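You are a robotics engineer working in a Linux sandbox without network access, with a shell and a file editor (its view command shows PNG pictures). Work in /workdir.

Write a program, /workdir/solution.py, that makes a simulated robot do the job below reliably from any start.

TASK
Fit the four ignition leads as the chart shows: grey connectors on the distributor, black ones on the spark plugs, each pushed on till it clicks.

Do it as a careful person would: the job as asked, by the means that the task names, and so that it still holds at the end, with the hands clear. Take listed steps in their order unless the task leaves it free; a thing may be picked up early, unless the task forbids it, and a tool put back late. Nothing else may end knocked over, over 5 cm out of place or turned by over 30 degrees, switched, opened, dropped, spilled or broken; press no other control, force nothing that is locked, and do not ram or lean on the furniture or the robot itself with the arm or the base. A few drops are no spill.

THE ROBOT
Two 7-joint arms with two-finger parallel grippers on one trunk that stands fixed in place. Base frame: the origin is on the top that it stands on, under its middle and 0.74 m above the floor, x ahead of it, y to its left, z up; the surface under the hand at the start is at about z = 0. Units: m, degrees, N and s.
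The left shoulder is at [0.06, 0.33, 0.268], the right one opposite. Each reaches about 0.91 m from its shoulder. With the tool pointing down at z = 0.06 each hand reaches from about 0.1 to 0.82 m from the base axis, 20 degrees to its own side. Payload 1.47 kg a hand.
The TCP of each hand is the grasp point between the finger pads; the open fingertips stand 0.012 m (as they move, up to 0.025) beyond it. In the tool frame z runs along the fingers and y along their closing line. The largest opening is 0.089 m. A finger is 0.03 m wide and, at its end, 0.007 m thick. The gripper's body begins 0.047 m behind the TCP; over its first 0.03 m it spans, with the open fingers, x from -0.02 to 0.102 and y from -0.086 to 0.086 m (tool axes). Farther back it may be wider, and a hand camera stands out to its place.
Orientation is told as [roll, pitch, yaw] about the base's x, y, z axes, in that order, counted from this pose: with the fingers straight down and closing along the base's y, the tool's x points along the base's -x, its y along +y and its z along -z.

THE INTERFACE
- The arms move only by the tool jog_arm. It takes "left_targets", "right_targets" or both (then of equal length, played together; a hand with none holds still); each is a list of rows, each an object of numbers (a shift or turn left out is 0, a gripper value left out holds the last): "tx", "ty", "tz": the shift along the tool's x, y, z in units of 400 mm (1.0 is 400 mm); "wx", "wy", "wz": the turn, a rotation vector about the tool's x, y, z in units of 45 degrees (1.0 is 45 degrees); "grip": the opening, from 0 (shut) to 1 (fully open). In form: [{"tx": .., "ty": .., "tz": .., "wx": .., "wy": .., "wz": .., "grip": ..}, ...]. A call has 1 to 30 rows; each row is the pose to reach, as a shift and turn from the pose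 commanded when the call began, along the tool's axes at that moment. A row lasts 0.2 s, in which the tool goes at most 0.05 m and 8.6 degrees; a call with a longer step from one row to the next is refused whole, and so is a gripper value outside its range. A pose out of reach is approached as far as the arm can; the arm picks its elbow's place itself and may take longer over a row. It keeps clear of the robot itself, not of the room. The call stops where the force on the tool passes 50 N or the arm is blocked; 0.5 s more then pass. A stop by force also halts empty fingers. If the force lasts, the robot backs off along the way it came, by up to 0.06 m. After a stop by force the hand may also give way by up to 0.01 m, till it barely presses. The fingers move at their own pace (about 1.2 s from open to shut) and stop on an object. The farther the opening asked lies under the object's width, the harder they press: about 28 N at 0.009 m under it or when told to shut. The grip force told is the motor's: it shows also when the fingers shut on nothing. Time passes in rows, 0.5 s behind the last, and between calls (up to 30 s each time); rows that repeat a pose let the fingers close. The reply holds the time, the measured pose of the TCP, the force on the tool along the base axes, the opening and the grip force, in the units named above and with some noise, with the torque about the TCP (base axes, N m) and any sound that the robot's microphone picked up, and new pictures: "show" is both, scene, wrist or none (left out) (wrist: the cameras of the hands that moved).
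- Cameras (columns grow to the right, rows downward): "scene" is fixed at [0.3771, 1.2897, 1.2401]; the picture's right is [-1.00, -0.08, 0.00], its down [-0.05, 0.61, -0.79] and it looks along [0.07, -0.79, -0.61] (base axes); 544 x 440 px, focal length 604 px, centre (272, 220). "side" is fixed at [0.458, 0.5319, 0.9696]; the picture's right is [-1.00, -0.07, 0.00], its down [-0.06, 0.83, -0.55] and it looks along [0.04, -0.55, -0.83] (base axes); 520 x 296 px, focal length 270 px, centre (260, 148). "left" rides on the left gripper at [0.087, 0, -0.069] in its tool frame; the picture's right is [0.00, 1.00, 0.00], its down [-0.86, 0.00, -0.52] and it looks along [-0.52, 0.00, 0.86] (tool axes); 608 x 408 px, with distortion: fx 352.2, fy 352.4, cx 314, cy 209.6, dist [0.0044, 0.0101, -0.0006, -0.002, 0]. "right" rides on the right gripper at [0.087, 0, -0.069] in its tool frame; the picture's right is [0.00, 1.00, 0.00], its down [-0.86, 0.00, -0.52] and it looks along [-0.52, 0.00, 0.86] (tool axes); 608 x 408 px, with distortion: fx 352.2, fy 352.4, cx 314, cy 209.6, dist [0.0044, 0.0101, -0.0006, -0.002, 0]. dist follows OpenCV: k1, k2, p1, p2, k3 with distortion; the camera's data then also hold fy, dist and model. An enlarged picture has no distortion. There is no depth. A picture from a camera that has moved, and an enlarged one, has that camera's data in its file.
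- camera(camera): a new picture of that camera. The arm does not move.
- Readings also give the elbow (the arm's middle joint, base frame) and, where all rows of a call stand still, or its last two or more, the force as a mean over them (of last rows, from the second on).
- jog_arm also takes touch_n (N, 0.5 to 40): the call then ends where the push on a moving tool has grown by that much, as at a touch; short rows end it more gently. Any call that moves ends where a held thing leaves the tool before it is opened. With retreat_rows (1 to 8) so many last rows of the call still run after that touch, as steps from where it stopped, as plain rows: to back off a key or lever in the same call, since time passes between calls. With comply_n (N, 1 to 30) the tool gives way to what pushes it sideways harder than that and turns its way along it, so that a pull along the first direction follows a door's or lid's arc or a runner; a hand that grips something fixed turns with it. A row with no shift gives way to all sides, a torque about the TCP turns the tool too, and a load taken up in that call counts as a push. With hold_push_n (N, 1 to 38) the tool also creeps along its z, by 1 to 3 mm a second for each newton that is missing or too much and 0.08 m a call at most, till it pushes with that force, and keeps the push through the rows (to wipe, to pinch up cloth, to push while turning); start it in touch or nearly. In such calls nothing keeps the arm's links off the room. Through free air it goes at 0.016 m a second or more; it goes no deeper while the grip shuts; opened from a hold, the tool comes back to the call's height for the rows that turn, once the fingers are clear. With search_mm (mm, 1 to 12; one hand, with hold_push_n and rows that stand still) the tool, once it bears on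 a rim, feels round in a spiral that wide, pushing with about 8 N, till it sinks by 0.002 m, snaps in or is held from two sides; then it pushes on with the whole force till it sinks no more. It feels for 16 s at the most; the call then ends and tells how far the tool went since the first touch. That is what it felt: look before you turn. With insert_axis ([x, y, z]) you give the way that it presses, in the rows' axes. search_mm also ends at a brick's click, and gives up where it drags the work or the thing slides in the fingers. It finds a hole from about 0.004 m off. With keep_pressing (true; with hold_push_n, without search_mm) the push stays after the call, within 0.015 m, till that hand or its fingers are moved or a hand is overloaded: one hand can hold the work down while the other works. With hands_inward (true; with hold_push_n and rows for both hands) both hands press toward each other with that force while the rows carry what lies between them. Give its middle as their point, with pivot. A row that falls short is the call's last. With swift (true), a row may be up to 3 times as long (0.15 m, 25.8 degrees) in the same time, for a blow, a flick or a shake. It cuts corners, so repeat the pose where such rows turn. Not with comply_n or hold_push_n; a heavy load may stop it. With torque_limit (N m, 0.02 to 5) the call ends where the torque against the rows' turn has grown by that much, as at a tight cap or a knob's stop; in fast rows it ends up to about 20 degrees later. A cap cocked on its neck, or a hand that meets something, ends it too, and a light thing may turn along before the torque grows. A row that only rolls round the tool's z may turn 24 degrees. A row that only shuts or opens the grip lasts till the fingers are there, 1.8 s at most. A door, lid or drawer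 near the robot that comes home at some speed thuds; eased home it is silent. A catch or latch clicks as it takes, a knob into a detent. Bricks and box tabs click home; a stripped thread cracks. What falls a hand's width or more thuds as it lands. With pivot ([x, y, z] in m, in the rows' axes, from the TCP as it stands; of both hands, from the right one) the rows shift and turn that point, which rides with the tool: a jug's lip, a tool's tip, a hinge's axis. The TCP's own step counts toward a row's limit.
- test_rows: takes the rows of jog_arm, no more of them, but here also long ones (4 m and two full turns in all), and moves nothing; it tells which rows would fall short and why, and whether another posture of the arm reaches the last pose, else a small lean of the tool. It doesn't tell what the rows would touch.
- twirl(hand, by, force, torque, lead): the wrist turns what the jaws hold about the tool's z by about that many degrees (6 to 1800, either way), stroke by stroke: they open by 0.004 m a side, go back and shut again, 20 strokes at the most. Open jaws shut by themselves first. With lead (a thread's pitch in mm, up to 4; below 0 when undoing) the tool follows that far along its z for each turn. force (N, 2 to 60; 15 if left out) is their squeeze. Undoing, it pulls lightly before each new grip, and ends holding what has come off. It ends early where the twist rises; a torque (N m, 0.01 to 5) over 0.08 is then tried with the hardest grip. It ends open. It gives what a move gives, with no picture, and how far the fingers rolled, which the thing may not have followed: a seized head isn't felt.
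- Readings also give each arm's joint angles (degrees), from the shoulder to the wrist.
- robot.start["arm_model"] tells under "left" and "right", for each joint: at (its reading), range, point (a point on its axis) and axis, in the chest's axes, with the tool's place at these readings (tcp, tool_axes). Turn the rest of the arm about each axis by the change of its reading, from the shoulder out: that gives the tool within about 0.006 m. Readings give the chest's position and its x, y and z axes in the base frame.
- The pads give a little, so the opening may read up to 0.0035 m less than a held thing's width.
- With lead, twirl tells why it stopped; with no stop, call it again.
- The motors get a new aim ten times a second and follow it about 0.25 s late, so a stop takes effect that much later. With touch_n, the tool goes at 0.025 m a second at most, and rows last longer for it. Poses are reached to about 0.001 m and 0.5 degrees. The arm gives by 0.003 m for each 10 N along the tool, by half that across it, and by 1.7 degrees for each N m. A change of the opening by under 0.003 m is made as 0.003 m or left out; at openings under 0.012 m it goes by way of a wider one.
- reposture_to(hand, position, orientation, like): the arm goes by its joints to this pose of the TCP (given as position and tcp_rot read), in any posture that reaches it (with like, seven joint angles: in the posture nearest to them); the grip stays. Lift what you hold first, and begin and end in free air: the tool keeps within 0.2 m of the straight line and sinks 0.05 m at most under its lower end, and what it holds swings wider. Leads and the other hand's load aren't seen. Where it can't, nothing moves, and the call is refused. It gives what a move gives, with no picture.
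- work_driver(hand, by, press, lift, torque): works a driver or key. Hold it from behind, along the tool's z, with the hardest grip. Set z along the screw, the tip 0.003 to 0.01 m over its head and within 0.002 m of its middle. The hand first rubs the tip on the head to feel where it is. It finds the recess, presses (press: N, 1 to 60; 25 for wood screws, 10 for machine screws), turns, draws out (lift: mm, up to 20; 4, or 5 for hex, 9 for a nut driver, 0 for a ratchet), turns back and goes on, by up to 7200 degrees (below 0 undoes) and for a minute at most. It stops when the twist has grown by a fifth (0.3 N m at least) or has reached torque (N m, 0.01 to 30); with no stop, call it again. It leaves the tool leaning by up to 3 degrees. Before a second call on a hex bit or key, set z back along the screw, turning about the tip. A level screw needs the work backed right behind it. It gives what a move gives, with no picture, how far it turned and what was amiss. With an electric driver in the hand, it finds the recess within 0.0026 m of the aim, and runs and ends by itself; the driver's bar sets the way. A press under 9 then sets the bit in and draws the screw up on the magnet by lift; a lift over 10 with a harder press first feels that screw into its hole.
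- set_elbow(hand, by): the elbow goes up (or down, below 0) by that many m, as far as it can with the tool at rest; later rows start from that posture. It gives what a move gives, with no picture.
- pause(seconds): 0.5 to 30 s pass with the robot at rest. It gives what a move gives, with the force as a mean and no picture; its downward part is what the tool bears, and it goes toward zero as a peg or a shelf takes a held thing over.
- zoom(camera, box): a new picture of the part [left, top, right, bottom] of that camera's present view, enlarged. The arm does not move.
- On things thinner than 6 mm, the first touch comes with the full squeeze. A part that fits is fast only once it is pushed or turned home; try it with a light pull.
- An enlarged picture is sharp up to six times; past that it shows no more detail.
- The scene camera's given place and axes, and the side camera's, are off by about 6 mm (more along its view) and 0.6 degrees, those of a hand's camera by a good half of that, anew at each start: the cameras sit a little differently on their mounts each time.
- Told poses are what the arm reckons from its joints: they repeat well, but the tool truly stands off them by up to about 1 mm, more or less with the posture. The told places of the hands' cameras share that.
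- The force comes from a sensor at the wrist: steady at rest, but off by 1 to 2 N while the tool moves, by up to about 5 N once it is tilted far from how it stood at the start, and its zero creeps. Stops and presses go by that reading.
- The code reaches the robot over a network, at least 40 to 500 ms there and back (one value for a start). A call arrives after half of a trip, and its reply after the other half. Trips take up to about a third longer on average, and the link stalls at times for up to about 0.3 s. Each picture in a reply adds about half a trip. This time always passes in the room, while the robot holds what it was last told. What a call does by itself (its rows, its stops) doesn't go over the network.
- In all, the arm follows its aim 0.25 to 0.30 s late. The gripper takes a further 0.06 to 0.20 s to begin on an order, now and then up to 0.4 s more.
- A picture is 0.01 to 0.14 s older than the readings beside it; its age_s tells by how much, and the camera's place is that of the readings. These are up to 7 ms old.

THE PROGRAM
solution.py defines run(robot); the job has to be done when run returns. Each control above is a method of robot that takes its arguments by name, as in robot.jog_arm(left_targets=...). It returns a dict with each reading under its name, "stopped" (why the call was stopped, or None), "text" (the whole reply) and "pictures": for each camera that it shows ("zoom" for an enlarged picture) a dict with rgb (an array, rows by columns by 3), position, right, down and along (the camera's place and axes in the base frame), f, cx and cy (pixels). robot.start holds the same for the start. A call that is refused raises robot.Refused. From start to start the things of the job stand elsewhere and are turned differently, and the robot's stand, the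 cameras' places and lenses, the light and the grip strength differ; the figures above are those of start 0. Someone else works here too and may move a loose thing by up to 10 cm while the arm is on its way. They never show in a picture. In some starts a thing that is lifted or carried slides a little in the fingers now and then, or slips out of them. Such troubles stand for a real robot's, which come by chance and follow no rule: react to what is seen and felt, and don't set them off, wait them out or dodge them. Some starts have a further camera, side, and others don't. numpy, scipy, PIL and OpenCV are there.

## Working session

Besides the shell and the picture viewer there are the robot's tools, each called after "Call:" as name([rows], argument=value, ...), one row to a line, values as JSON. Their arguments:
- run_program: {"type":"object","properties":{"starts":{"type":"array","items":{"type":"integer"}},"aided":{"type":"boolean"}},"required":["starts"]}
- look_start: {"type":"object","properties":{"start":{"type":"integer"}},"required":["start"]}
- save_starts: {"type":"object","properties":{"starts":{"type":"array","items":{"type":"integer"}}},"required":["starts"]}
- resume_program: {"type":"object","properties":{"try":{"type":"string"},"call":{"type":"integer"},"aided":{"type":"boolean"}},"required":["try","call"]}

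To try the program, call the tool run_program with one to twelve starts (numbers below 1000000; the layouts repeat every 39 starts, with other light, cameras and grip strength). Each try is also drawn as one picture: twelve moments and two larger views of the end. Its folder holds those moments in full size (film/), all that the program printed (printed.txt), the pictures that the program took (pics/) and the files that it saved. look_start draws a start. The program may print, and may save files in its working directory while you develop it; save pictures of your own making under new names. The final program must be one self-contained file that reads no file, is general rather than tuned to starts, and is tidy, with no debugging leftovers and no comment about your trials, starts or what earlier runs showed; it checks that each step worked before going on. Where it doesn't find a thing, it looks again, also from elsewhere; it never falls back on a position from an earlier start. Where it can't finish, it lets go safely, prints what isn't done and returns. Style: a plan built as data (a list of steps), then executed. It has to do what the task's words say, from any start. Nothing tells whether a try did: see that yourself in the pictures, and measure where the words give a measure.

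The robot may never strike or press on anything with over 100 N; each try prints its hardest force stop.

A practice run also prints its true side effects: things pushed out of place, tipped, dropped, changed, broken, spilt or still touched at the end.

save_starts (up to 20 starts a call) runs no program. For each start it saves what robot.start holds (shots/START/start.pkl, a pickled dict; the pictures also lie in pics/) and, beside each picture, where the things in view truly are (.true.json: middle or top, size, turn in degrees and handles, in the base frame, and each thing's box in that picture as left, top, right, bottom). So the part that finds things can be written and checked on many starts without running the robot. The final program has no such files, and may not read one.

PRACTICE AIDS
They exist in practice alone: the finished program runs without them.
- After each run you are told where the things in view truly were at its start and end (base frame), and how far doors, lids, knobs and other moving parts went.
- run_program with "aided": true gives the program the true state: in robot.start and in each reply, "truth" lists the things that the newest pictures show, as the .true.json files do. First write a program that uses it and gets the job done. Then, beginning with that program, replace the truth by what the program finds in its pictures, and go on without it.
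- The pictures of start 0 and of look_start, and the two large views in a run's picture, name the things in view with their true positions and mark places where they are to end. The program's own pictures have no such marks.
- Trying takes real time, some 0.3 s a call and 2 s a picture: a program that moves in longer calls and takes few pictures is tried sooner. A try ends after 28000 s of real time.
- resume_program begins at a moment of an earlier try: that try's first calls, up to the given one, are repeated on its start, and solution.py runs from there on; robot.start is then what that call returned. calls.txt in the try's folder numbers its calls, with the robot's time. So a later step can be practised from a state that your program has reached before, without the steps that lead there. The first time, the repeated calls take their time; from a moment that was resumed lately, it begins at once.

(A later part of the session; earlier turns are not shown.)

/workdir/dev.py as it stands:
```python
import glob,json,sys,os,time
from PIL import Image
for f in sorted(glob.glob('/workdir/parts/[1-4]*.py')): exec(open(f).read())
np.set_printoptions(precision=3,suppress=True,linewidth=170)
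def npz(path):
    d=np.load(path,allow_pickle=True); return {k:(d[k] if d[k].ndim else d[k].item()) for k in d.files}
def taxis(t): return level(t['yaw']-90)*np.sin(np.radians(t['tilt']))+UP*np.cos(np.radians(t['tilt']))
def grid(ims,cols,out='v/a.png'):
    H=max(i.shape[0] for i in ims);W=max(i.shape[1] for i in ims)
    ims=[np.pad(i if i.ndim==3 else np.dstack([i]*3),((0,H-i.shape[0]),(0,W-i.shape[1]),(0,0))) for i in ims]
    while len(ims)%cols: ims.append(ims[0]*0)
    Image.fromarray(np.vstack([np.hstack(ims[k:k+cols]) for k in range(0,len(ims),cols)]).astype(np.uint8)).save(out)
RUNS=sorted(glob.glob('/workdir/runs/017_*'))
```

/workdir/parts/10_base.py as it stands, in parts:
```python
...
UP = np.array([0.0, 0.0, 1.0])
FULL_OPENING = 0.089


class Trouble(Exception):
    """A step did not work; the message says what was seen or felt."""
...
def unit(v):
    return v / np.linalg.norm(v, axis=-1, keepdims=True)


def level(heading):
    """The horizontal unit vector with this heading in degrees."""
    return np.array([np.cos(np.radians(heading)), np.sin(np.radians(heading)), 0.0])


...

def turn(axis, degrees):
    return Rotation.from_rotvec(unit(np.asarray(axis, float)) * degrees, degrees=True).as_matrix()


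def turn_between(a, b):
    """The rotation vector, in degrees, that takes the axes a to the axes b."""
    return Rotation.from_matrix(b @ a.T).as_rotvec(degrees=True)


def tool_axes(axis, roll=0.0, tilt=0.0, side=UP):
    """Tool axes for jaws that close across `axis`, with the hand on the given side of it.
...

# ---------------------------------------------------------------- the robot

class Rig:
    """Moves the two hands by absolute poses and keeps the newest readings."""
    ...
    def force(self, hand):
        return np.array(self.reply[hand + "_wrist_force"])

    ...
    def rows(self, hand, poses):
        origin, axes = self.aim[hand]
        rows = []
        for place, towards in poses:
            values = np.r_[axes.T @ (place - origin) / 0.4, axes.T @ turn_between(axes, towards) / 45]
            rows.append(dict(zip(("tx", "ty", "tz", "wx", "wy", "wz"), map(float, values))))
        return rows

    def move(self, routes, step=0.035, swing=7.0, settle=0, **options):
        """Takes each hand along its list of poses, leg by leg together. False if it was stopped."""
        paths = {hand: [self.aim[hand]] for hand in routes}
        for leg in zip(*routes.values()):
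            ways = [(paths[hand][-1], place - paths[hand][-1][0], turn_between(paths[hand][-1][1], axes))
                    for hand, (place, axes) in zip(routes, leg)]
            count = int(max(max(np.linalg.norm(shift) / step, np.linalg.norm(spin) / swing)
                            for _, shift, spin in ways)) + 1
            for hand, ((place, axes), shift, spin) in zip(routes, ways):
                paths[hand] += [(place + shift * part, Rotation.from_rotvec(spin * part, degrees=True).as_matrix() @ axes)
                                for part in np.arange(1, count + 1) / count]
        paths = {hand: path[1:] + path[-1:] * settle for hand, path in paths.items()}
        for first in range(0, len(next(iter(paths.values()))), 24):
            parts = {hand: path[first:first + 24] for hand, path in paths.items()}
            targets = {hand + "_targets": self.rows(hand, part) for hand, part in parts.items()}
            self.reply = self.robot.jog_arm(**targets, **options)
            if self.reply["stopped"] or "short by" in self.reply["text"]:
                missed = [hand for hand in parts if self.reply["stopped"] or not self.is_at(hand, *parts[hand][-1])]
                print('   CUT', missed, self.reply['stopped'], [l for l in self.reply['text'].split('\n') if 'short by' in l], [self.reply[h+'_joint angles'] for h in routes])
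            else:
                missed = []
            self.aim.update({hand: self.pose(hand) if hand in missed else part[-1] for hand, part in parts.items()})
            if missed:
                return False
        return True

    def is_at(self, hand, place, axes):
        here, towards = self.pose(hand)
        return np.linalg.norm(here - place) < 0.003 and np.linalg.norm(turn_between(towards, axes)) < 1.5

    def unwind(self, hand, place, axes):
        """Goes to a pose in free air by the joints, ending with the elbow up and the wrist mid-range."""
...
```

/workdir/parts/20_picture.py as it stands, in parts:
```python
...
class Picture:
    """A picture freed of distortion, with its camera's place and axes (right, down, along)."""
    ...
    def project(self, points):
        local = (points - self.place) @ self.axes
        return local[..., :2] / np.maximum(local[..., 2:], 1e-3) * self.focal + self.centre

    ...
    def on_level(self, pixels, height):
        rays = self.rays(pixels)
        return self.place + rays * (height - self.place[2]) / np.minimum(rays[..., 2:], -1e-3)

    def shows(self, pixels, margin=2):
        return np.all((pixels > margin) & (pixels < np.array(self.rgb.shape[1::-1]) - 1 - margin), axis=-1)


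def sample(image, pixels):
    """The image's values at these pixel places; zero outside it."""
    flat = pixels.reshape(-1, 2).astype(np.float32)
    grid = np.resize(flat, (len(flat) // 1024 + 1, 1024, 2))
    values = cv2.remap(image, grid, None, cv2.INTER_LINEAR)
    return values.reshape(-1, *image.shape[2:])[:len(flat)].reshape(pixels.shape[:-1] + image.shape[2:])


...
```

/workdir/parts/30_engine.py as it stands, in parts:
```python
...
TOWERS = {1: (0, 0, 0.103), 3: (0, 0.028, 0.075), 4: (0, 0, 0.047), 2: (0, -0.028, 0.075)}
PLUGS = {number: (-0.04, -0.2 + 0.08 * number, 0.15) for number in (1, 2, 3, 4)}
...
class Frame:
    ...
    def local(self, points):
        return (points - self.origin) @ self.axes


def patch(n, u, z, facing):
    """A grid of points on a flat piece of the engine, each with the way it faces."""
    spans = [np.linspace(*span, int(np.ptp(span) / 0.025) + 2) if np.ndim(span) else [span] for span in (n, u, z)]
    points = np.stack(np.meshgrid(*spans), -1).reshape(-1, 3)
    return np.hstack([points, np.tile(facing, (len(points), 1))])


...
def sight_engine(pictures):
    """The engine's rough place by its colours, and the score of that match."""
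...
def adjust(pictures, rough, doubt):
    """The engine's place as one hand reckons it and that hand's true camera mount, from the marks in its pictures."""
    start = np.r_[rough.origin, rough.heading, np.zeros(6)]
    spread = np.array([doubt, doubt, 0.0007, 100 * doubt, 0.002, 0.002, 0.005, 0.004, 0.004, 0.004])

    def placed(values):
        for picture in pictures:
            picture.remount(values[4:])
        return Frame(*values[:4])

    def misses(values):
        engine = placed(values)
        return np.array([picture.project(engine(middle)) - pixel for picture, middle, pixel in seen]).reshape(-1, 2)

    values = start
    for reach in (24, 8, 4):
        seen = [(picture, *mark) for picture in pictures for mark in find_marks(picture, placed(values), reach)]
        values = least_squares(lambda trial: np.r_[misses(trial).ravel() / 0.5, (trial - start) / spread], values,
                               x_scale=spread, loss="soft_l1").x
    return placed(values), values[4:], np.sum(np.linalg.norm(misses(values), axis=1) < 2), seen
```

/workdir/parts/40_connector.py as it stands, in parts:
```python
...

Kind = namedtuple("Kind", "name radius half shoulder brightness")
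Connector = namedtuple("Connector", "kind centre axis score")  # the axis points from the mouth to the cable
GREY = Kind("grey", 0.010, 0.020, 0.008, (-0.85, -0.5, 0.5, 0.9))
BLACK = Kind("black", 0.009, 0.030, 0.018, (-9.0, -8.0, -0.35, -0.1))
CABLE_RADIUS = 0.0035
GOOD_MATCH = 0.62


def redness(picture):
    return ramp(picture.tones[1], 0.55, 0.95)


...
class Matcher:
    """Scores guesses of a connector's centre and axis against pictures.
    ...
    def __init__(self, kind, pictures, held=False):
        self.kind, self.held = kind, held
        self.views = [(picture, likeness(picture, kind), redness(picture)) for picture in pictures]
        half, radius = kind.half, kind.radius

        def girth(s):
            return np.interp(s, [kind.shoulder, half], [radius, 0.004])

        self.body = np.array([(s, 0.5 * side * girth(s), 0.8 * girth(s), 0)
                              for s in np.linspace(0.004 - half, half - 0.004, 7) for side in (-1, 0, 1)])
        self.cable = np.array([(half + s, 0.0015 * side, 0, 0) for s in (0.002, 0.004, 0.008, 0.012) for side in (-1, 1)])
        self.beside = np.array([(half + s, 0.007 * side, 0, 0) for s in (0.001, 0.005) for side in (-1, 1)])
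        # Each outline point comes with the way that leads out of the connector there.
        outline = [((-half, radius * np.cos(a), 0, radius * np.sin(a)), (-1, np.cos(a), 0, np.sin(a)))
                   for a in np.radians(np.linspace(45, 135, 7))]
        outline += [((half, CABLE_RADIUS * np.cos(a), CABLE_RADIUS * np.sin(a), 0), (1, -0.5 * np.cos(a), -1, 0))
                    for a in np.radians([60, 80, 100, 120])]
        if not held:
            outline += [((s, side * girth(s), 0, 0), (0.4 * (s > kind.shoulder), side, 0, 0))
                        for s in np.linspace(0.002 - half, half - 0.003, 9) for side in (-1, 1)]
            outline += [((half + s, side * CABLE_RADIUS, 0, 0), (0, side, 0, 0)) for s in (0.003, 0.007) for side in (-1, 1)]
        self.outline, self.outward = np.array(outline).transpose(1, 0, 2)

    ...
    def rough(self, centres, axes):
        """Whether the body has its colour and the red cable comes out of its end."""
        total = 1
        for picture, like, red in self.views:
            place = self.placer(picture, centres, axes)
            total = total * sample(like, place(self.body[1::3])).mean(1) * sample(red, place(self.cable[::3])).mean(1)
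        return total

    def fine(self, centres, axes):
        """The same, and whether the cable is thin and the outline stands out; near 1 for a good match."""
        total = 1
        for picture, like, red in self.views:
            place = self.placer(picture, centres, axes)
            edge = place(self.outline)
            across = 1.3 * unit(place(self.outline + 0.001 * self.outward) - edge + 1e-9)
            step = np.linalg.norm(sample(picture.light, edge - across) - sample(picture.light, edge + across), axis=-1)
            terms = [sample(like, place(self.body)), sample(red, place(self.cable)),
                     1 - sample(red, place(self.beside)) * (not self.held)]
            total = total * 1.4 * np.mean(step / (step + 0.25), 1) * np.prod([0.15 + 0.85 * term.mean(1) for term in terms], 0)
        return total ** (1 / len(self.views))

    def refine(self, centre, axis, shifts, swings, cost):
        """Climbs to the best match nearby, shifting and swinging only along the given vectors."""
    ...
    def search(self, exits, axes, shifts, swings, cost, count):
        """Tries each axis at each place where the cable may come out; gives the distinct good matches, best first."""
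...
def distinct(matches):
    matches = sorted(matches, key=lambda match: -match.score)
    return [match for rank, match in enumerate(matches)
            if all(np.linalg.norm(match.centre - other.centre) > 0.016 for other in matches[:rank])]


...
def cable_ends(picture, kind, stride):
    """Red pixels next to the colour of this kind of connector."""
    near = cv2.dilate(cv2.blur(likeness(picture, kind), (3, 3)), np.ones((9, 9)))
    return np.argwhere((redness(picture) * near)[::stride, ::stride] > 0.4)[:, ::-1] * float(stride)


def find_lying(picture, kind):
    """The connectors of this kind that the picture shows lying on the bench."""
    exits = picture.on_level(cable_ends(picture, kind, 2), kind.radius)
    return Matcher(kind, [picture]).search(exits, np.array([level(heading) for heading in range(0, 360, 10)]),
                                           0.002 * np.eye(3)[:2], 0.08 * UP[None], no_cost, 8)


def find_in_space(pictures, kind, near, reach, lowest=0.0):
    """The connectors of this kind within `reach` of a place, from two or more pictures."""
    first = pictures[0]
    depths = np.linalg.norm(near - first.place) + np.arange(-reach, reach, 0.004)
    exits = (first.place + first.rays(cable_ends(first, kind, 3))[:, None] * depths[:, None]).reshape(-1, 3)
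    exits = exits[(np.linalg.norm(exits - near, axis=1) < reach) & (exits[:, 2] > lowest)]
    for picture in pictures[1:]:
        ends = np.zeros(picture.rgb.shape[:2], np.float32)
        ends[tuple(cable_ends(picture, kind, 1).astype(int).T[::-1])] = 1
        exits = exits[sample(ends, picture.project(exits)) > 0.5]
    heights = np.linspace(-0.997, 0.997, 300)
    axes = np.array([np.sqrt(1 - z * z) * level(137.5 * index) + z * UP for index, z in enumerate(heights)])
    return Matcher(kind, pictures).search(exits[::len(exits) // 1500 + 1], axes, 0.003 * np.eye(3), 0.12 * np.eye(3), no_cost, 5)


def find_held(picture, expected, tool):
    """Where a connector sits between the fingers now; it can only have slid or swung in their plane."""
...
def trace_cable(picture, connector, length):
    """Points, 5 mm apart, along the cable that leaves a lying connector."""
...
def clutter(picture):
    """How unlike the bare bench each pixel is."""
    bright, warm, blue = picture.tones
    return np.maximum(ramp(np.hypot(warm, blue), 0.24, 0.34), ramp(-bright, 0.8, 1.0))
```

```bash
cd /workdir && python - <<'EOF'
s=open('parts/10_base.py').read()
s=s.replace('''def turn(axis, degrees):''','''def pitched(heading, pitch):
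    """The unit vector with this heading that rises by `pitch` degrees."""
    return level(heading) * np.cos(np.radians(pitch)) + UP * np.sin(np.radians(pitch))


def turn(axis, degrees):''')
s=s.replace('''# ---------------------------------------------------------------- the robot
''','''def part_way(start, end, part):
    spin = Rotation.from_rotvec(turn_between(start[1], end[1]) * part, degrees=True).as_matrix()
    return start[0] + (end[0] - start[0]) * part, spin @ start[1]


def look_pose(target, distance, heading, elevation, roll=0.0):
    """The tool pose whose camera looks down at the target from this heading and elevation."""
    axes = tool_axes(level(heading), roll, 59 - elevation)
    return target - axes @ (CAMERA_PLACE + distance * CAMERA_SIGHT), axes


# ---------------------------------------------------------------- the robot
''')
s=s.replace('''FULL_OPENING = 0.089
''','''FULL_OPENING = 0.089
CAMERA_PLACE, CAMERA_SIGHT = np.array([0.087, 0, -0.069]), np.array([-0.517, 0, 0.856])  # in the tool's axes
''')
i=s.index("    def move(self"); j=s.index("    def is_at(")
s=s[:i]+'''    def reaches(self, hand, *route):
        return "every row is in reach" in self.robot.test_rows(**{hand + "_targets": self.rows(hand, route)})["text"]

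    def move(self, routes, step=0.035, swing=7.0, settle=0, **options):
        """Takes each hand along its list of poses, leg by leg together. False if it was stopped or fell short."""
        paths = {hand: [self.aim[hand]] for hand in routes}
        for leg in zip(*routes.values()):
            ways = [(paths[hand][-1], end) for hand, end in zip(routes, leg)]
            count = int(max(max(np.linalg.norm(end[0] - start[0]) / step, np.linalg.norm(turn_between(start[1], end[1])) / swing)
                            for start, end in ways)) + 1
            for hand, way in zip(routes, ways):
                paths[hand] += [part_way(*way, row / count) for row in range(1, count + 1)]
        paths = {hand: path[1:] + path[-1:] * settle for hand, path in paths.items()}
        for first in range(0, len(next(iter(paths.values()))), 24):
            parts = {hand: path[first:first + 24] for hand, path in paths.items()}
            self.reply = self.robot.jog_arm(**{hand + "_targets": self.rows(hand, part) for hand, part in parts.items()}, **options)
            missed = [hand for hand, part in parts.items() if self.reply["stopped"]
                      or "short by" in self.reply["text"] and not self.is_at(hand, *part[-1])]
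            self.aim.update({hand: self.pose(hand) if hand in missed else part[-1] for hand, part in parts.items()})
            if missed:
                return False
        return True

'''+s[j:]
open('parts/10_base.py','w').write(s)

s=open('parts/30_engine.py').read()
s=s.replace("np.sum(np.linalg.norm(misses(values), axis=1) < 2), seen","np.sum(np.linalg.norm(misses(values), axis=1) < 1.5)")
s=s.replace('''"""The engine's place as one hand reckons it and that hand's true camera mount, from the marks in its pictures."""''','''"""The engine's place as one hand reckons it, that hand's true camera mount, and how many marks agree on them."""''')
s+='''

# Boxes that the hand has to stay out of: (n, u, z) of two opposite corners.
SOLIDS = np.array([((-0.225, -0.195, 0), (-0.077, 0.195, 0.014)), ((-0.215, -0.17, 0), (-0.092, 0.17, 0.173)),
                   ((-0.2, -0.16, 0), (-0.125, 0.16, 0.228)), ((-0.19, 0.17, 0), (-0.07, 0.213, 0.09)),
                   ((-0.096, -0.042, 0.033), (0, 0.042, 0.117))]
                  + [((-0.096, u - 0.012, 0.138), (-0.04, u + 0.012, 0.162)) for _, u, _ in PLUGS.values()])


def hand_shape(opening):
    """Points all over the hand, in the tool's axes."""
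    half = opening / 2
    fingers = [(x, side * (half + y), z) for x in (-0.015, 0.015) for side in (-1, 1)
               for y, z in ((0.007, 0.025), (0.009, 0.01), (0.016, -0.005), (0.025, -0.02), (0.034, -0.037), (0.034, -0.055))]
    boxes = (((-0.038, 0.038), (-0.058, 0.058), (-0.15, -0.065)), ((-0.065, -0.038), (-0.03, 0.03), (-0.15, -0.1)),
             ((0.07, 0.104), (-0.022, 0.022), (-0.095, -0.055)), ((-0.045, 0.045), (-0.045, 0.045), (-0.3, -0.15)))
    return np.vstack([fingers] + [patch(*box, Z)[:, :3] for box in boxes])


def clears_engine(engine, poses, opening, margin=0.004):
    shape = hand_shape(opening)
    points = engine.local(np.vstack([place + shape @ axes.T for place, axes in poses]))[:, None]
    return not np.any(np.all((points > SOLIDS[:, 0] - margin) & (points < SOLIDS[:, 1] + margin), axis=2))
'''
open('parts/30_engine.py','w').write(s)

s=open('parts/40_connector.py').read()
s=s.replace('''Kind = namedtuple("Kind", "name radius half shoulder brightness")''','''Kind = namedtuple("Kind", "name radius half shoulder brightness")''')
s=s.replace('''CABLE_RADIUS = 0.0035
''','''CABLE_RADIUS = 0.0035
CABLE = Kind("cable", CABLE_RADIUS, None, None, None)
''')
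s=s.replace("for s in (0.001, 0.005) for side in (-1, 1)])","for side in (-1, 1) for s in (0.001, 0.005)])")
s=s.replace('''            terms = [sample(like, place(self.body)), sample(red, place(self.cable)),
                     1 - sample(red, place(self.beside)) * (not self.held)]
''','''            terms = [sample(like, place(self.body)), sample(red, place(self.cable)),
                     1 - sample(red, place(self.beside)) * (0 if self.held else 0.6)]
''')
s=s.replace('''def find_lying(picture, kind):
    """The connectors of this kind that the picture shows lying on the bench."""
    exits = picture.on_level(cable_ends(picture, kind, 2), kind.radius)
    return Matcher(kind, [picture]).search(exits, np.array([level(heading) for heading in range(0, 360, 10)]),
                                           0.002 * np.eye(3)[:2], 0.08 * UP[None], no_cost, 8)
''','''def find_lying(picture):
    """The connectors that the picture shows lying on the bench."""
    axes, found = np.array([level(heading) for heading in range(0, 360, 10)]), []
    for kind in (GREY, BLACK):
        exits = picture.on_level(cable_ends(picture, kind, 2), kind.radius)
        found += Matcher(kind, [picture]).search(exits, axes, *ON_BENCH, no_cost, 8)
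    return distinct(found)
''')
s=s.replace('''GOOD_MATCH = 0.62
''','''GOOD_MATCH = 0.62
ON_BENCH, IN_SPACE = (0.002 * np.eye(3)[:2], 0.08 * UP[None]), (0.003 * np.eye(3), 0.12 * np.eye(3))  # shifts and swings
''').replace("axes, 0.003 * np.eye(3), 0.12 * np.eye(3), no_cost, 5)","axes, *IN_SPACE, no_cost, 5)")
s+='''

def room_beside(picture, mess, spot):
    """How much bare bench there is for a finger on the tighter side of a lying connector or piece of cable."""
    gaps = np.arange(0.003, 0.02, 0.001)
    sideways = unit(np.cross(spot.axis, UP))
    points = (spot.centre + np.linspace(-0.015, 0.017, 9)[:, None, None, None] * spot.axis
              + np.array([-1, 1])[:, None, None] * (spot.kind.radius + gaps)[:, None] * sideways)
    pixels = picture.project(points)
    taken = np.any((sample(mess, pixels) > 0.5) | ~picture.shows(pixels, 8), axis=(0, 1))
    return gaps[np.argmax(taken)] if taken.any() else gaps[-1]
'''
open('parts/40_connector.py','w').write(s)
EOF
cat > parts/50_job.py <<'EOF'


# ---------------------------------------------------------------- the job

KINDS = {"right": GREY, "left": BLACK}  # the connector that each hand fits
HANDS = {GREY: "right", BLACK: "left"}
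OTHER = {"right": "left", "left": "right"}
SIDES = {"right": -1, "left": 1}
Grip = namedtuple("Grip", "tilt depth along widths")  # how the fingers sit on a thing, and the openings that then read
GRIPS = {GREY: Grip(20, 0.0175, 0.004, (0.0162, 0.0215)), BLACK: Grip(8, 0.009, 0.003, (0.0142, 0.0195)),
         CABLE: Grip(0, 0.022, 0, (0.003, 0.0095))}
Grasp = namedtuple("Grasp", "cost hand spot roll opening")
SEATED = {GREY: 0.0135, BLACK: 0.027}  # how far the mouth goes past the tip of its tower or plug
CRUISE = 0.32  # the hands pass over the engine at this height

# Hand poses for the first look round: place, heading, tilt.
LOOKOUTS = [{"left": ((0.42, 0.2, 0.4), 70, 10), "right": ((0.52, -0.22, 0.41), 15, -5)},
            {"left": ((0.42, 0.4, 0.4), 40, 0), "right": ((0.5, -0.05, 0.42), 40, -10)},
            {"left": ((0.5, 0.15, 0.4), 20, -10), "right": ((0.45, -0.4, 0.42), -20, -10)}]
# Close views of the engine: target (n, u, z), heading from n, elevation, roll.
SURVEYS = {"right": [((-0.06, 0, 0.13), 0, 38, 0), ((-0.06, -0.02, 0.13), -35, 42, 0), ((-0.06, 0.02, 0.13), 35, 42, 0)],
           "left": [((-0.06, 0.03, 0.13), 25, 45, -10), ((-0.06, 0.03, 0.12), 55, 42, 0), ((-0.06, 0.03, 0.13), 0, 48, -35)]}
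# Views of the bench round the engine: target (n, u), elevation, roll.
OVERVIEWS = [((-0.08, 0.32), 75, 0), ((-0.08, -0.33), 80, -10), ((0.02, 0), 70, 0), ((-0.3, 0), 90, 0),
             ((-0.2, 0.3), 70, 10), ((-0.1, -0.5), 80, -25), ((0, 0.45), 80, 25)]


def grip_pose(spot, roll=0.0, side=UP):
    """The tool pose that grips a connector or piece of cable with the fingers just off the bench."""
    grip = GRIPS[spot.kind]
    axes = tool_axes(spot.axis, roll, grip.tilt, side)
    place = spot.centre - axes[:, 2] * grip.depth + spot.axis * grip.along
    lowest = min((place + axes @ (x, y, 0.025))[2] for x in (-0.015, 0.015) for y in (-0.022, 0.022))
    return place + UP * max(0, 0.0008 - lowest), axes


def raised(pose, by):
    return pose[0] + by * UP, pose[1]


def drawn_back(pose, by):
    return pose[0] - by * pose[1][:, 2], pose[1]


class Job:
    def __init__(self, robot):
        self.robot, self.rig = robot, Rig(robot)
        self.rough, self.first_looks = None, []
        self.engines = {}  # each arm reckons its poses a little differently
        self.optics = {"left": (), "right": ()}  # the true mount and the bench's tones for each hand's camera
        self.holds = {}  # what each hand holds, in the tool's axes
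        self.fitted = {}  # where the fitted connectors sit, by kind and number

    # ---- moving and looking

    def look(self, camera):
        return Picture(self.robot.camera(camera=camera)["pictures"][camera], *self.optics.get(camera, ()))

    def check_holds(self):
        lost = [hand for hand, hold in self.holds.items() if self.rig.width(hand) < GRIPS[hold.kind].widths[0] * 0.7]
        for hand in lost:
            del self.holds[hand]
        if lost:
            raise Trouble(f"the lead slipped out of the {' and '.join(lost)} hand")

    def move(self, routes, **options):
        arrived = self.rig.move(routes, **options)
        stopped = self.rig.reply["stopped"]
        if stopped and self.holds:
            self.rig.reply = self.robot.pause(seconds=0.5)
        self.check_holds()
        if not arrived:
            raise Trouble(f"the {' and '.join(routes)} hand did not get there: {stopped or 'out of reach'}")

    def go(self, hand, *route, **options):
        self.move({hand: route}, **options)

    def travel(self, hand, pose):
        """Takes an empty hand to a pose by way of the free air over the engine."""
        here = self.rig.aim[hand]
        return self.rig.go(hand, *[raised(end, max(0, CRUISE - end[0][2])) for end in (here, pose)], pose, settle=1)

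    def home(self, hand):
        engine = self.rough
        if hand == "left":
            return np.array([0.42, 0.42, 0.35]), tool_axes(level(0))
        return engine(-0.05, -0.25, 0.33), tool_axes(engine.n)

    def park(self, hand):
        """Takes an empty hand out of the way, with the arm in a plain posture."""
        if not self.rig.is_at(hand, *self.home(hand)):
            self.travel(hand, self.home(hand))
            self.rig.unwind(hand, *self.home(hand))

    def carry(self, hand, centre, axis, roll=0.0):
        """The tool pose that puts what the hand holds at this place, with its axis this way."""
        hold = self.holds[hand]
        axes = tool_axes(axis, roll) @ tool_axes(hold.axis, side=-UP).T
        return centre - axes @ hold.centre, axes

    def note_hold(self, hand, thing):
        place, axes = self.rig.pose(hand)
        self.holds[hand] = thing._replace(centre=axes.T @ (thing.centre - place) * [1, 0, 1], axis=unit(axes.T @ thing.axis * [1, 0, 1]))

    def held(self, hand):
        (place, axes), hold = self.rig.pose(hand), self.holds[hand]
        return hold._replace(centre=place + axes @ hold.centre, axis=axes @ hold.axis)

    def close_on(self, hand, spot, opening):
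        width = self.rig.grip(hand, 0)
        low, high = GRIPS[spot.kind].widths
        if not low < width < high:
            self.rig.grip(hand, opening)
            self.rig.go(hand, drawn_back(self.rig.aim[hand], 0.05), step=0.015)
            raise Trouble(f"the {hand} fingers stopped at {width * 1000:.0f} mm, which is not the {spot.kind.name}'s width")
        self.note_hold(hand, spot)

    def let_go(self, hand):
        self.holds.pop(hand, None)
        self.rig.grip(hand, 0.028)
        self.rig.go(hand, drawn_back(self.rig.aim[hand], 0.045), step=0.01, touch_n=6)

    # ---- finding the engine

    def find_engine(self, attempt):
        self.rig.move({hand: [raised(pose, max(0, 0.41 - pose[0][2]))] for hand, pose in self.rig.aim.items()})
        for hand, (place, heading, tilt) in LOOKOUTS[attempt % len(LOOKOUTS)].items():
            self.rig.unwind(hand, np.array(place), tool_axes(level(heading), 0, tilt))
        looks = {camera: self.look(camera) for camera in self.robot.start["pictures"]}
        self.first_looks += looks.values()
        self.rough, score = sight_engine(self.first_looks)
        if score < 1.0:
            raise Trouble("the engine was not seen")
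        self.park("left")
        self.survey("right", looks["right"], self.rough, 0.02)
        self.rough = self.engines["right"]
        self.survey("left", looks["left"], self.rough, 0.001)

    def survey(self, hand, first_look, rough, doubt):
        """Measures the engine's place and the camera's mount from several sides."""
        pictures = []
        for target, heading, elevation, roll in SURVEYS[hand]:
            pose = look_pose(rough(target), 0.26, rough.heading + heading, elevation, roll)
            self.rig.go(hand, pose, settle=2) if pictures else self.travel(hand, pose)
            pictures.append(self.look(hand))
        engine, mount, marks = adjust(pictures + [first_look], rough, doubt)
        self.park(hand)
        if marks < 15:
            raise Trouble(f"the {hand} camera found only {marks} of the engine's marks")
        self.engines[hand], self.optics[hand] = engine, (mount, bench_round(engine, pictures))

    # ---- taking a lead from the bench

    def grasps(self, picture, hands):
        """The ways to grip a lead that the picture shows on the bench, best first."""
        mess, options = clutter(picture), []
        for connector in find_lying(picture):
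            hand, sight = HANDS[connector.kind], unit(connector.centre - picture.place)
            if hand not in hands or any(np.linalg.norm(np.cross(seat - picture.place, sight)) < 0.02 for seat in self.fitted.values()):
                continue
            if hand == "left" and self.rough.local(connector.centre)[1] < 0:
                continue
            cable = trace_cable(picture, connector, 0.13)
            spots = [(0, connector)] + [(3 + index / 10, Connector(CABLE, cable[index], unit(cable[index + 3] - cable[index - 3]), 1))
                                        for index in range(5, len(cable) - 3, 2)]
            for cost, spot in spots:
                room = room_beside(picture, mess, spot)
                if room > 0.0105:
                    opening = 2 * (spot.kind.radius + min(room - 0.008, 0.007))
                    cost += 2 * (hand == "left") + 50 * max(0, 0.016 - room) + 1 - connector.score
                    options += [Grasp(cost + abs(roll) / 15, hand, spot, roll, opening) for roll in (0, -10, 10, -20, 20)]
        return sorted(options, key=lambda grasp: grasp.cost)

    def first_feasible(self, grasps):
        tested = 0
        for grasp in grasps:
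            pose = grip_pose(grasp.spot, grasp.roll)
            if clears_engine(self.rough, [raised(pose, by) for by in np.arange(0, 0.25, 0.02)], grasp.opening):
                if self.rig.reaches(grasp.hand, raised(pose, 0.25), raised(pose, 0.1), pose):
                    return grasp
                tested += 1
                if tested > 30:
                    break
        return None

    def choose_grasp(self, attempt):
        """Looks over the bench, piece by piece, till it sees a lead that a hand can grip."""
        self.rig.grip("right", FULL_OPENING)
        for (n, u), elevation, roll in OVERVIEWS:
            self.travel("right", look_pose(self.rough(n, u, 0), 0.42, self.rough.heading, elevation, roll))
            grasp = self.first_feasible(self.grasps(self.look("right"), OTHER))
            if grasp:
                return grasp
        raise Trouble("no lead that a hand can grip was seen on the bench")

    def pick(self, attempt):
        """Lifts one end of a lead off the bench."""
        grasp = self.choose_grasp(attempt)
        hand = grasp.hand
        self.park(OTHER[hand])
        for _ in range(3):
            aimed = grasp.spot
            self.travel(hand, (aimed.centre + 0.17 * UP, tool_axes(aimed.axis, grasp.roll)))
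            above = self.look(hand)
            grasp = self.first_feasible(self.grasps(above, [hand]))
            if grasp is None:
                raise Trouble("from close by there is no room to grip the lead")
            if np.linalg.norm(grasp.spot.centre - aimed.centre) < 0.03:
                break
        spot = grasp.spot
        self.rig.grip(hand, grasp.opening)
        self.go(hand, raised(grip_pose(spot, grasp.roll), 0.15), raised(grip_pose(spot, grasp.roll), 0.06), settle=1)
        spot = self.confirm(spot, above, self.look(hand))
        pose = grip_pose(spot, grasp.roll)
        self.go(hand, raised(pose, 0.03), step=0.02)
        self.rig.go(hand, pose, step=0.003, touch_n=5)
        if self.rig.pose(hand)[0][2] > pose[0][2] + 0.003:
            raise Trouble("the fingers met something on their way down")
        self.close_on(hand, spot, grasp.opening)
        self.go(hand, raised(self.rig.aim[hand], 0.12), step=0.01, touch_n=15)

    @staticmethod
    def confirm(spot, above, close):
        """The thing to grip as a last look shows it."""
        if spot.kind is CABLE:
            if sample(redness(close), close.project(spot.centre + np.linspace(-0.012, 0.012, 7)[:, None] * spot.axis)).mean() > 0.6:
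                return spot
        else:
            matcher = Matcher(spot.kind, [above, close])
            lying, propped = (matcher.refine(spot.centre, spot.axis, *freedom, no_cost) for freedom in (ON_BENCH, IN_SPACE))
            spot = propped if propped.score > lying.score + 0.08 else lying
            if Matcher(spot.kind, [close]).fine(spot.centre[None], spot.axis[None])[0] > 0.5:
                return spot
        raise Trouble("the lead no longer lies where it was seen")

    # ---- taking the other end in the air

    def present(self, holder, spot, side):
        """Holds the lead so that its free end hangs near the spot."""
        engine, held = self.rough, self.held(holder)
        n, u, z = engine.local(held.centre)
        route = [(n, u, max(z, 0.3), engine.heading, 30)] if z < 0.3 else []
        if u < -0.17:
            route = [(-0.1, -0.3, 0.3, engine.heading, 30), (-0.15, -0.24, 0.43, engine.heading, 40), (-0.17, 0.15, 0.44, 20, 40)]
        elif u < 0.2:
            route += [(n, u, 0.43, engine.heading, 35), (-0.05, 0.28, 0.43, 10, 30)]
        poses = [self.carry(holder, engine(n, u, z), pitched(heading, pitch)) for n, u, z, heading, pitch in route]
        if z < 0.3:
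            self.go(holder, poses.pop(0), step=0.02, touch_n=15)
        centre = spot - 0.076 * level(-10) - 0.05 * level(side) + 0.183 * UP
        self.go(holder, *poses, self.carry(holder, centre, pitched(-10, 20)), step=0.02)

    def see_hanging(self, hand, spot, side):
        pictures = []
        for swing in (25, -25, 0):
            axes = tool_axes(pitched(side + swing + 180, 70), 0, 10, level(side + swing))
            self.rig.go(hand, drawn_back((spot, axes), 0.14), settle=2)
            self.check_holds()
            pictures.append(self.look(hand))
        for views in (pictures[::-1], pictures[:0:-1], pictures[::-2], pictures[:2]):
            for connector in find_in_space(views, KINDS[hand], spot, 0.13, 0.09):
                return connector
        raise Trouble(f"the hanging {KINDS[hand].name} connector was not seen")

    def take(self, hand):
        """Takes this hand's connector while the lead hangs from the other hand."""
        holder, side = OTHER[hand], -10 + 90 * SIDES[hand]
        spot = self.rough(0.01, 0.3, 0.22 if hand == "left" else 0.25)
        self.park(hand)
        self.present(holder, spot, side)
        self.rig.grip(hand, 0.05)
        connector = self.see_hanging(hand, spot, side)
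        if np.linalg.norm(connector.centre - spot) > 0.04:
            place, axes = self.rig.aim[holder]
            self.go(holder, (place + spot - connector.centre, axes), step=0.01)
            connector = self.see_hanging(hand, spot, side)
        for swing in (0, -20, 20, -40, 40):
            towards = level(side + swing) + 0.3 * UP
            pose = grip_pose(connector, 0, towards)
            if clears_engine(self.rough, [pose, drawn_back(pose, 0.06)], 0.05) and self.rig.reaches(hand, drawn_back(pose, 0.1), pose):
                break
        else:
            raise Trouble("the hanging connector is out of reach")
        self.go(hand, drawn_back(pose, 0.1), drawn_back(pose, 0.05), step=0.025, settle=2)
        close = self.look(hand)
        sight = unit(connector.centre - close.place)
        across = np.array([pose[1][:, 1], np.cross(sight, pose[1][:, 1])])
        connector = Matcher(connector.kind, [close]).refine(connector.centre, connector.axis, 0.003 * across, 0.08 * sight[None], no_cost)
        if connector.score < 0.45:
            raise Trouble("the hanging connector has moved")
        self.go(hand, grip_pose(connector, 0, towards), step=0.012)
        self.close_on(hand, connector, 0.05)
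        self.bring_in_front()

    def bring_in_front(self):
        """Turns both hands upright and brings the lead in front of the engine."""
        engine = self.rough
        left = self.carry("left", engine(0.04, 0.23, 0.27), engine.n, -20)
        self.move({"right": [self.carry("right", engine(-0.01, 0.13, 0.33), pitched(engine.heading - 15, 10), 15),
                             self.carry("right", engine(0.04, 0.05, 0.27), engine.n, 10)],
                   "left": [part_way(self.rig.aim["left"], left, 0.5), left]}, step=0.02, swing=5)

    def hold_both_ends(self, attempt):
        for _ in range(6):
            for hand in OTHER:
                if hand not in self.holds:
                    self.park(hand)
            if not self.holds:
                self.pick(attempt)
            elif len(self.holds) == 1:
                self.take(OTHER[next(iter(self.holds))])
            elif all(self.holds[hand].kind is kind for hand, kind in KINDS.items()):
                return
            else:
                self.let_go(next(hand for hand, kind in KINDS.items() if self.holds[hand].kind is not kind))
        raise Trouble("the lead could not be taken by both connectors")

    # ---- pushing a connector on

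    def measure_hold(self, hand):
        """Looks at how the connector sits in the fingers; gives how far its mouth has moved."""
        before = self.held(hand)
        now = find_held(self.look(hand), before, self.rig.pose(hand)[1])
        if now.score < 0.4:
            return 0
        self.note_hold(hand, now)
        return np.linalg.norm(now.centre - before.centre - now.kind.half * (now.axis - before.axis))

    def push(self, hand, touching, outward, patient):
        """Pushes from just before the pose where the mouth meets the tip, giving way sideways. True once it clicks."""
        place, wanted = touching
        self.go(hand, (place + 0.005 * outward, wanted), step=0.01, settle=2)
        unloaded, axes, seated = self.rig.force(hand), wanted, SEATED[KINDS[hand]]
        for _ in range(40):
            self.rig.go(hand, (place, axes), settle=2)
            self.check_holds()
            force, (here, lean) = self.rig.force(hand) - unloaded, self.rig.pose(hand)
            pushing, depth = force @ outward, (touching[0] - here) @ outward
            if "snap" in self.rig.reply["text"]:
                return True
            if self.rig.reply["stopped"] or pushing > 42 or depth > seated + 0.012:
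                break
            if pushing > 20 and depth < seated - 0.0105 and not patient:
                break
            place = place - outward * (0.003 if pushing < 12 else 0.002) + 0.0002 * (force - pushing * outward)
            axes = Rotation.from_rotvec(0.7 * turn_between(lean, wanted), degrees=True).as_matrix() @ axes
        return False

    def plug_in(self, hand, number, tip, roll):
        """Pushes the held connector onto the tower or plug with this tip till it clicks, and lets go."""
        engine, kind = self.engines[hand], KINDS[hand]

        def before(gap, aside=(0, 0)):
            return self.carry(hand, engine(np.add(tip, (kind.half + gap, *aside))), engine.n, roll)

        for trial, aside in enumerate(0.001 * np.array([(0, 0), (0, 0), (0, 3), (0, -3), (3, 0), (-3, 0), (0, 6), (0, -6)])):
            for _ in range(3):
                self.go(hand, before(0.012), step=0.01, settle=1)
                if self.measure_hold(hand) < 0.002:
                    break
            clicked = self.push(hand, before(0, aside), engine.n, trial in (1, 6, 7))
            self.rig.go(hand, self.rig.pose(hand))
            if clicked:
                self.fitted[kind, number] = engine(np.add(tip, (kind.half - SEATED[kind], 0, 0)))
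                self.let_go(hand)
                self.rig.go(hand, raised(self.rig.aim[hand], 0.28 - self.rig.aim[hand][0][2]), step=0.02, touch_n=6)
                return
        self.go(hand, before(0.02), raised(before(0.02), 0.27 - tip[2]), step=0.01)
        raise Trouble(f"the {kind.name} connector did not click")

    def fit_grey(self, attempt, number, roll):
        self.hold_both_ends(attempt)
        engine, (_, u, z) = self.engines["right"], TOWERS[number]
        self.move({"right": [self.carry("right", engine(0.045, u, height), engine.n, roll) for height in (0.25, z)],
                   "left": [self.carry("left", engine(n, u + 0.18, height), engine.n, -20) for n, height in ((0.04, 0.27), (0.06, 0.22))]},
                  step=0.015)
        self.plug_in("right", number, TOWERS[number], roll)
        self.park("right")

    def fit_black(self, attempt, number, roll):
        if "left" not in self.holds:
            raise Trouble("the black connector is not in the hand")
        engine, (_, u, z) = self.engines["left"], PLUGS[number]
        self.go("left", *[self.carry("left", engine(n, u, height), engine.n, roll) for n, height in ((0.04, 0.23), (0.015, z))], step=0.015)
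        self.plug_in("left", number, PLUGS[number], roll)
        self.park("left")

    def check_all(self, attempt):
        for hand in OTHER:
            self.park(hand)
        for target, heading, elevation, roll in SURVEYS["right"] + [((-0.02, 0, 0.1), 0, 65, 0)]:
            self.travel("right", look_pose(self.rough(target), 0.3, self.rough.heading + heading, elevation, roll))
            self.look("right")
        self.park("right")


# The lowest tower comes first, so that no fitted lead is in the fingers' way.
# The last figure of a fitting step is the hand's roll about the connector.
PLAN = [("find the engine", Job.find_engine, ()),
        ("grey connector on tower 4", Job.fit_grey, (4, 0)), ("black connector on plug 4", Job.fit_black, (4, 0)),
        ("grey connector on tower 3", Job.fit_grey, (3, 0)), ("black connector on plug 3", Job.fit_black, (3, 0)),
        ("grey connector on tower 2", Job.fit_grey, (2, 12)), ("black connector on plug 2", Job.fit_black, (2, -15)),
        ("grey connector on tower 1", Job.fit_grey, (1, 0)), ("black connector on plug 1", Job.fit_black, (1, -30)),
        ("check all connectors", Job.check_all, ())]
ATTEMPTS = 8


def run(robot):
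    job = Job(robot)
    for index, (name, action, arguments) in enumerate(PLAN):
        for attempt in range(ATTEMPTS):
            try:
                action(job, attempt, *arguments)
                break
            except (Trouble, robot.Refused) as trouble:
                print(f"{name}: {trouble}")
        else:
            print("Not done:", "; ".join(step[0] for step in PLAN[index:]))
            return
    print("All four leads are fitted.")
EOF
cat >> parts/30_engine.py <<'EOF'


def bench_round(engine, pictures):
    """The bench's tones, taken from the bare bench in front of the engine."""
    points = engine(patch((-0.05, 0.06), (-0.15, 0.15), 0, Z)[:, :3])
    tones = [sample(np.dstack(picture.tones), picture.project(points))[picture.shows(picture.project(points), 20)] + picture.bench
             for picture in pictures]
    return np.median(np.vstack(tones), 0)
EOF
cat > parts/90_dev.py <<'EOF'


# ======== DEV ONLY
import json as _json, pickle as _pickle
np.set_printoptions(precision=3,suppress=True,linewidth=200)
_D=dict(n=0,truth=[],f=None,pics=[],job=None,clock=0)
def _log(*a):
    if _D['f'] is None: _D['f']=open('log.txt','w')
    _D['f'].write(f"[{_D['n']} {_D['clock']:.0f}s] "+' '.join(map(str,a))+'\n'); _D['f'].flush()
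def _taxis(t): return level(t['yaw']-90)*np.sin(np.radians(t['tilt']))+UP*np.cos(np.radians(t['tilt']))
def _err(m,tool=None):
    if m is None: return 'none'
    T=[t for t in _D['truth'] if 'conn' in t['name'] and m.kind.name in t['name']]
    s=f"{m.kind.name} {m.score:.2f} at {_D['job'].rough.local(m.centre)}"
    if not T: return s
    t=min(T,key=lambda t:np.linalg.norm(t['centre']-m.centre)); d=(m.centre-t['centre'])*1000; a=_taxis(t); a=a*np.sign(a@m.axis)
    s+=f" err {np.linalg.norm(d):.1f}mm {np.degrees(np.arccos(min(1,a@m.axis))):.1f}deg"
    mouth=d-1000*m.kind.half*(m.axis-a)
    return s+f" mouth along {mouth@a:.1f} across {np.linalg.norm(mouth-a*(mouth@a)):.1f} z {mouth[2]:.1f}"
class _Spy:
    def __init__(s,r): s.r=r; s.start=r.start; s.Refused=r.Refused
    def __getattr__(s,k):
        f=getattr(s.r,k)
        def g(**kw):
            _D['n']+=1
            try: r=f(**kw)
            except s.Refused as e: _log('REFUSED',k,e); raise
            _D['clock']=r.get('clock',_D['clock'])
            if r.get('pictures'): _D['truth']=r.get('truth') or []; _D['pics'].append((_D['n'],kw,_D['truth'],{h:(r.get(h+'_position'),r.get(h+'_tcp_rot')) for h in OTHER}))
            L=[l[:150] for l in r['text'].split('\n') if 'short by' in l or 'heard' in l]
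            if r.get('stopped') or L: _log('   ',k,r.get('stopped'),L[:2],*([r.get(h+'_joint angles') for h in OTHER] if 'short by' in r['text'] and k=='jog_arm' else []))
            return r
        return g
def _wrap(name,after):
    f=getattr(Job,name); static=isinstance(Job.__dict__[name],staticmethod)
    def g(self,*a,**k):
        try: out=f(*a,**k) if static else f(self,*a,**k)
        except Trouble as e: _log(name,'TROUBLE',e); raise
        after(self,out,*a); return out
    setattr(Job,name,g)
_hs=lambda j,h:f"{h} hold {j.holds[h].centre*1000} pitch {np.degrees(np.arctan2(-j.holds[h].axis[2],j.holds[h].axis[0])):.1f} w {j.rig.width(h)}"
_wrap('survey',lambda j,o,h,*a:_log('survey',h,j.engines[h].origin,round(j.engines[h].heading,2),j.optics[h]))
_wrap('first_feasible',lambda j,o,gs:_log('grasp',len(gs),o and (round(o.cost,2),o.hand,o.roll,round(o.opening,4),_err(o.spot))))
_wrap('confirm',lambda j,o,*a:_log('confirm',_err(o)))
_wrap('close_on',lambda j,o,h,*a:_log('closed',_hs(j,h)))
_wrap('see_hanging',lambda j,o,h,s,*a:_log('hanging',_err(o),'off',(o.centre-s)*1000,'axis',o.axis))
_wrap('measure_hold',lambda j,o,h:_log('inhand',f'moved {o*1000:.1f}',_hs(j,h),_err(j.held(h))))
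for _n in('pick','take','present','bring_in_front','plug_in','park'): _wrap(_n,lambda *a:None)
_push=Job.push
def _dev_push(j,hand,touching,outward,patient):
    go=j.rig.go; L=[]; F=[]
    def spy(*a,**k):
        o=go(*a,**k); f=j.rig.force(hand)-(F[0] if F else 0)
        if not F: F.append(f0[0] if f0 else j.rig.force(hand)); f=f-F[0]
        if f@outward>3: L.append(f"{(touching[0]-j.rig.pose(hand)[0])@outward*1000:.1f}:{f@outward:.0f},{f@j.rough.u:.0f},{f[2]:.0f}")
        return o
    f0=[]; jg=j.go
    def spy2(*a,**k): jg(*a,**k); f0.append(j.rig.force(hand))
    j.rig.go=spy; j.go=spy2
    try: o=_push(j,hand,touching,outward,patient)
    finally: del j.rig.go, j.go
    _log('PUSH',hand,o,' '.join(L)); return o
Job.push=_dev_push
_init=Job.__init__
def _dev_init(j,r): _init(j,r); _D['job']=j
Job.__init__=_dev_init
_run=run
def print(*a): _log('PRINT',*a); _D['last']=a
def run(robot):
    import builtins
    try: _run(_Spy(robot))
    finally:
        j=_D['job']; builtins.print(str(_D.get('last'))[:90])
        _pickle.dump(dict(pics=_D['pics'],optics=j.optics,engines={h:(*e.origin,e.heading) for h,e in j.engines.items()}),open('dev.pkl','wb'))
EOF
cat > build.sh <<'EOF'
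#!/bin/bash
# build.sh [final]
if [ "$1" = final ]; then cat parts/[0-8]*.py > solution.py; else cat parts/*.py > solution.py; fi
python -c "import ast;ast.parse(open('solution.py').read())"
EOF
chmod +x build.sh; ./build.sh; sed -i 's/\[1-4\]/[1-5]/' dev.py; python -c "import dev"
```

```text
(no output)
```

Call:
run_program(starts=[39,43,49], aided=true)

```text
start 39: the program ran to its end; ended at 491 s after 290 calls; force stops 0; side effects: ign lead cap is still touched; ign lead plug is still touched; picture: runs/018_start39/film.png
truly, at the start (base frame, m): red ignition lead middle [0.746, -0.395, 0.005]; short grey connector middle [0.686, -0.481, 0.01], turned 130.0 degrees; long black connector middle [0.643, -0.444, 0.009], turned 130.0 degrees; red ignition lead middle [0.685, -0.133, 0.005]; short grey connector middle [0.613, -0.209, 0.01], turned 121.0 degrees; long black connector middle [0.576, -0.166, 0.009], turned 121.0 degrees; red ignition lead middle [0.2, 0.055, 0.005]; short grey connector middle [0.195, -0.049, 0.01], turned 159.0 degrees; long black connector middle [0.128, -0.038, 0.009], turned 156.0 degrees; red ignition lead middle [0.198, 0.1, 0.008]; short grey connector middle [0.109, 0.054, 0.011], turned 104.0 degrees; long black connector middle [0.09, 0.071, 0.009], turned 117.0 degrees
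truly, at the end (base frame, m): red ignition lead middle [0.746, -0.395, 0.005]; short grey connector middle [0.686, -0.481, 0.01], turned 130.0 degrees; long black connector middle [0.643, -0.444, 0.009], turned 130.0 degrees; red ignition lead middle [0.556, 0.084, 0.248]; short grey connector middle [0.546, -0.045, 0.251], turned 135.0 degrees; long black connector middle [0.427, 0.075, 0.27], turned 134.0 degrees; red ignition lead middle [0.513, 0.049, 0.095]; short grey connector middle [0.51, -0.055, 0.047], turned 135.0 degrees; long black connector middle [0.394, -0.002, 0.15], turned 135.0 degrees; red ignition lead middle [0.536, 0.032, 0.121]; short grey connector middle [0.49, -0.036, 0.076], turned 133.0 degrees; long black connector middle [0.451, -0.058, 0.151], turned 135.0 degrees
('Not done:', 'grey connector on tower 2; black connector on plug 2; grey connector on tow

start 43: the program ran to its end; ended at 276 s after 160 calls; force stops 0; side effects: ign lead plug is still touched; picture: runs/018_start43/film.png
truly, at the start (base frame, m): red ignition lead middle [0.37, -0.681, 0.005]; short grey connector middle [0.273, -0.72, 0.01], turned 96.0 degrees; long black connector middle [0.258, -0.666, 0.009], turned 96.0 degrees; red ignition lead middle [0.337, -0.591, 0.005]; short grey connector middle [0.235, -0.613, 0.01], turned 86.0 degrees; long black connector middle [0.228, -0.557, 0.009], turned 87.0 degrees; red ignition lead middle [0.448, -0.019, 0.005]; short grey connector middle [0.346, -0.04, 0.01], turned 86.0 degrees; long black connector middle [0.339, 0.016, 0.009], turned 86.0 degrees; red ignition lead middle [0.267, 0.067, 0.005]; short grey connector middle [0.159, 0.079, 0.01], turned 58.0 degrees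; long black connector middle [0.18, 0.132, 0.009], turned 58.0 degrees; wiring chart middle [0.053, -0.753, 0.133], turned 98.0 degrees
truly, at the end (base frame, m): red ignition lead middle [0.37, -0.681, 0.005]; short grey connector middle [0.273, -0.72, 0.01], turned 96.0 degrees; long black connector middle [0.258, -0.666, 0.009], turned 96.0 degrees; red ignition lead middle [0.337, -0.591, 0.005]; short grey connector middle [0.235, -0.613, 0.01], turned 86.0 degrees; long black connector middle [0.228, -0.557, 0.009], turned 87.0 degrees; red ignition lead middle [0.448, -0.228, 0.096]; short grey connector middle [0.371, -0.3, 0.048], turned 90.0 degrees; long black connector middle [0.328, -0.18, 0.15], turned 90.0 degrees; red ignition lead middle [0.486, -0.25, 0.141]; short grey connector middle [0.371, -0.272, 0.076], turned 90.0 degrees; long black connector middle [0.405, -0.245, 0.226], turned 89.0 degrees; wiring chart middle [0.053, -0.753, 0.133], turned 98.0 degrees
('Not done:', 'black connector on plug 3; grey connector on tower 2; black connector on pl

start 49: the program ran to its end; ended at 744 s after 415 calls; force stops 0; side effects: none; picture: runs/018_start49/film.png
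truly, at the start (base frame, m): red ignition lead middle [0.728, -0.266, 0.005]; short grey connector middle [0.744, -0.369, 0.01], turned 173.0 degrees; long black connector middle [0.686, -0.373, 0.009], turned 173.0 degrees; red ignition lead middle [0.665, -0.166, 0.007]; short grey connector middle [0.609, -0.245, 0.012], turned -24.0 degrees; long black connector middle [0.583, -0.235, 0.011], turned -59.0 degrees; red ignition lead middle [0.299, 0.15, 0.006]; short grey connector middle [0.232, 0.069, 0.01], turned 125.0 degrees; long black connector middle [0.19, 0.113, 0.01], turned 123.0 degrees; red ignition lead middle [0.207, 0.111, 0.005]; short grey connector middle [0.116, 0.06, 0.01], turned 104.0 degrees; long black connector middle [0.093, 0.112, 0.009], turned 104.0 degrees
truly, at the end (base frame, m): red ignition lead middle [0.567, -0.009, 0.119]; short grey connector middle [0.495, -0.04, 0.075], turned 134.0 degrees; long black connector middle [0.472, -0.079, 0.15], turned 135.0 degrees; red ignition lead middle [0.576, -0.021, 0.132]; short grey connector middle [0.475, -0.02, 0.103], turned 132.0 degrees; long black connector middle [0.529, -0.135, 0.151], turned 135.0 degrees; red ignition lead middle [0.499, 0.067, 0.117]; short grey connector middle [0.455, -0.001, 0.075], turned 133.0 degrees; long black connector middle [0.416, -0.023, 0.15], turned 136.0 degrees; red ignition lead middle [0.478, 0.085, 0.095]; short grey connector middle [0.475, -0.02, 0.047], turned 135.0 degrees; long black connector middle [0.359, 0.034, 0.15], turned 135.0 degrees; wiring chart middle [0.41, -0.561, 0.133], turned 144.0 degrees
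('All four leads are fitted.',)
```

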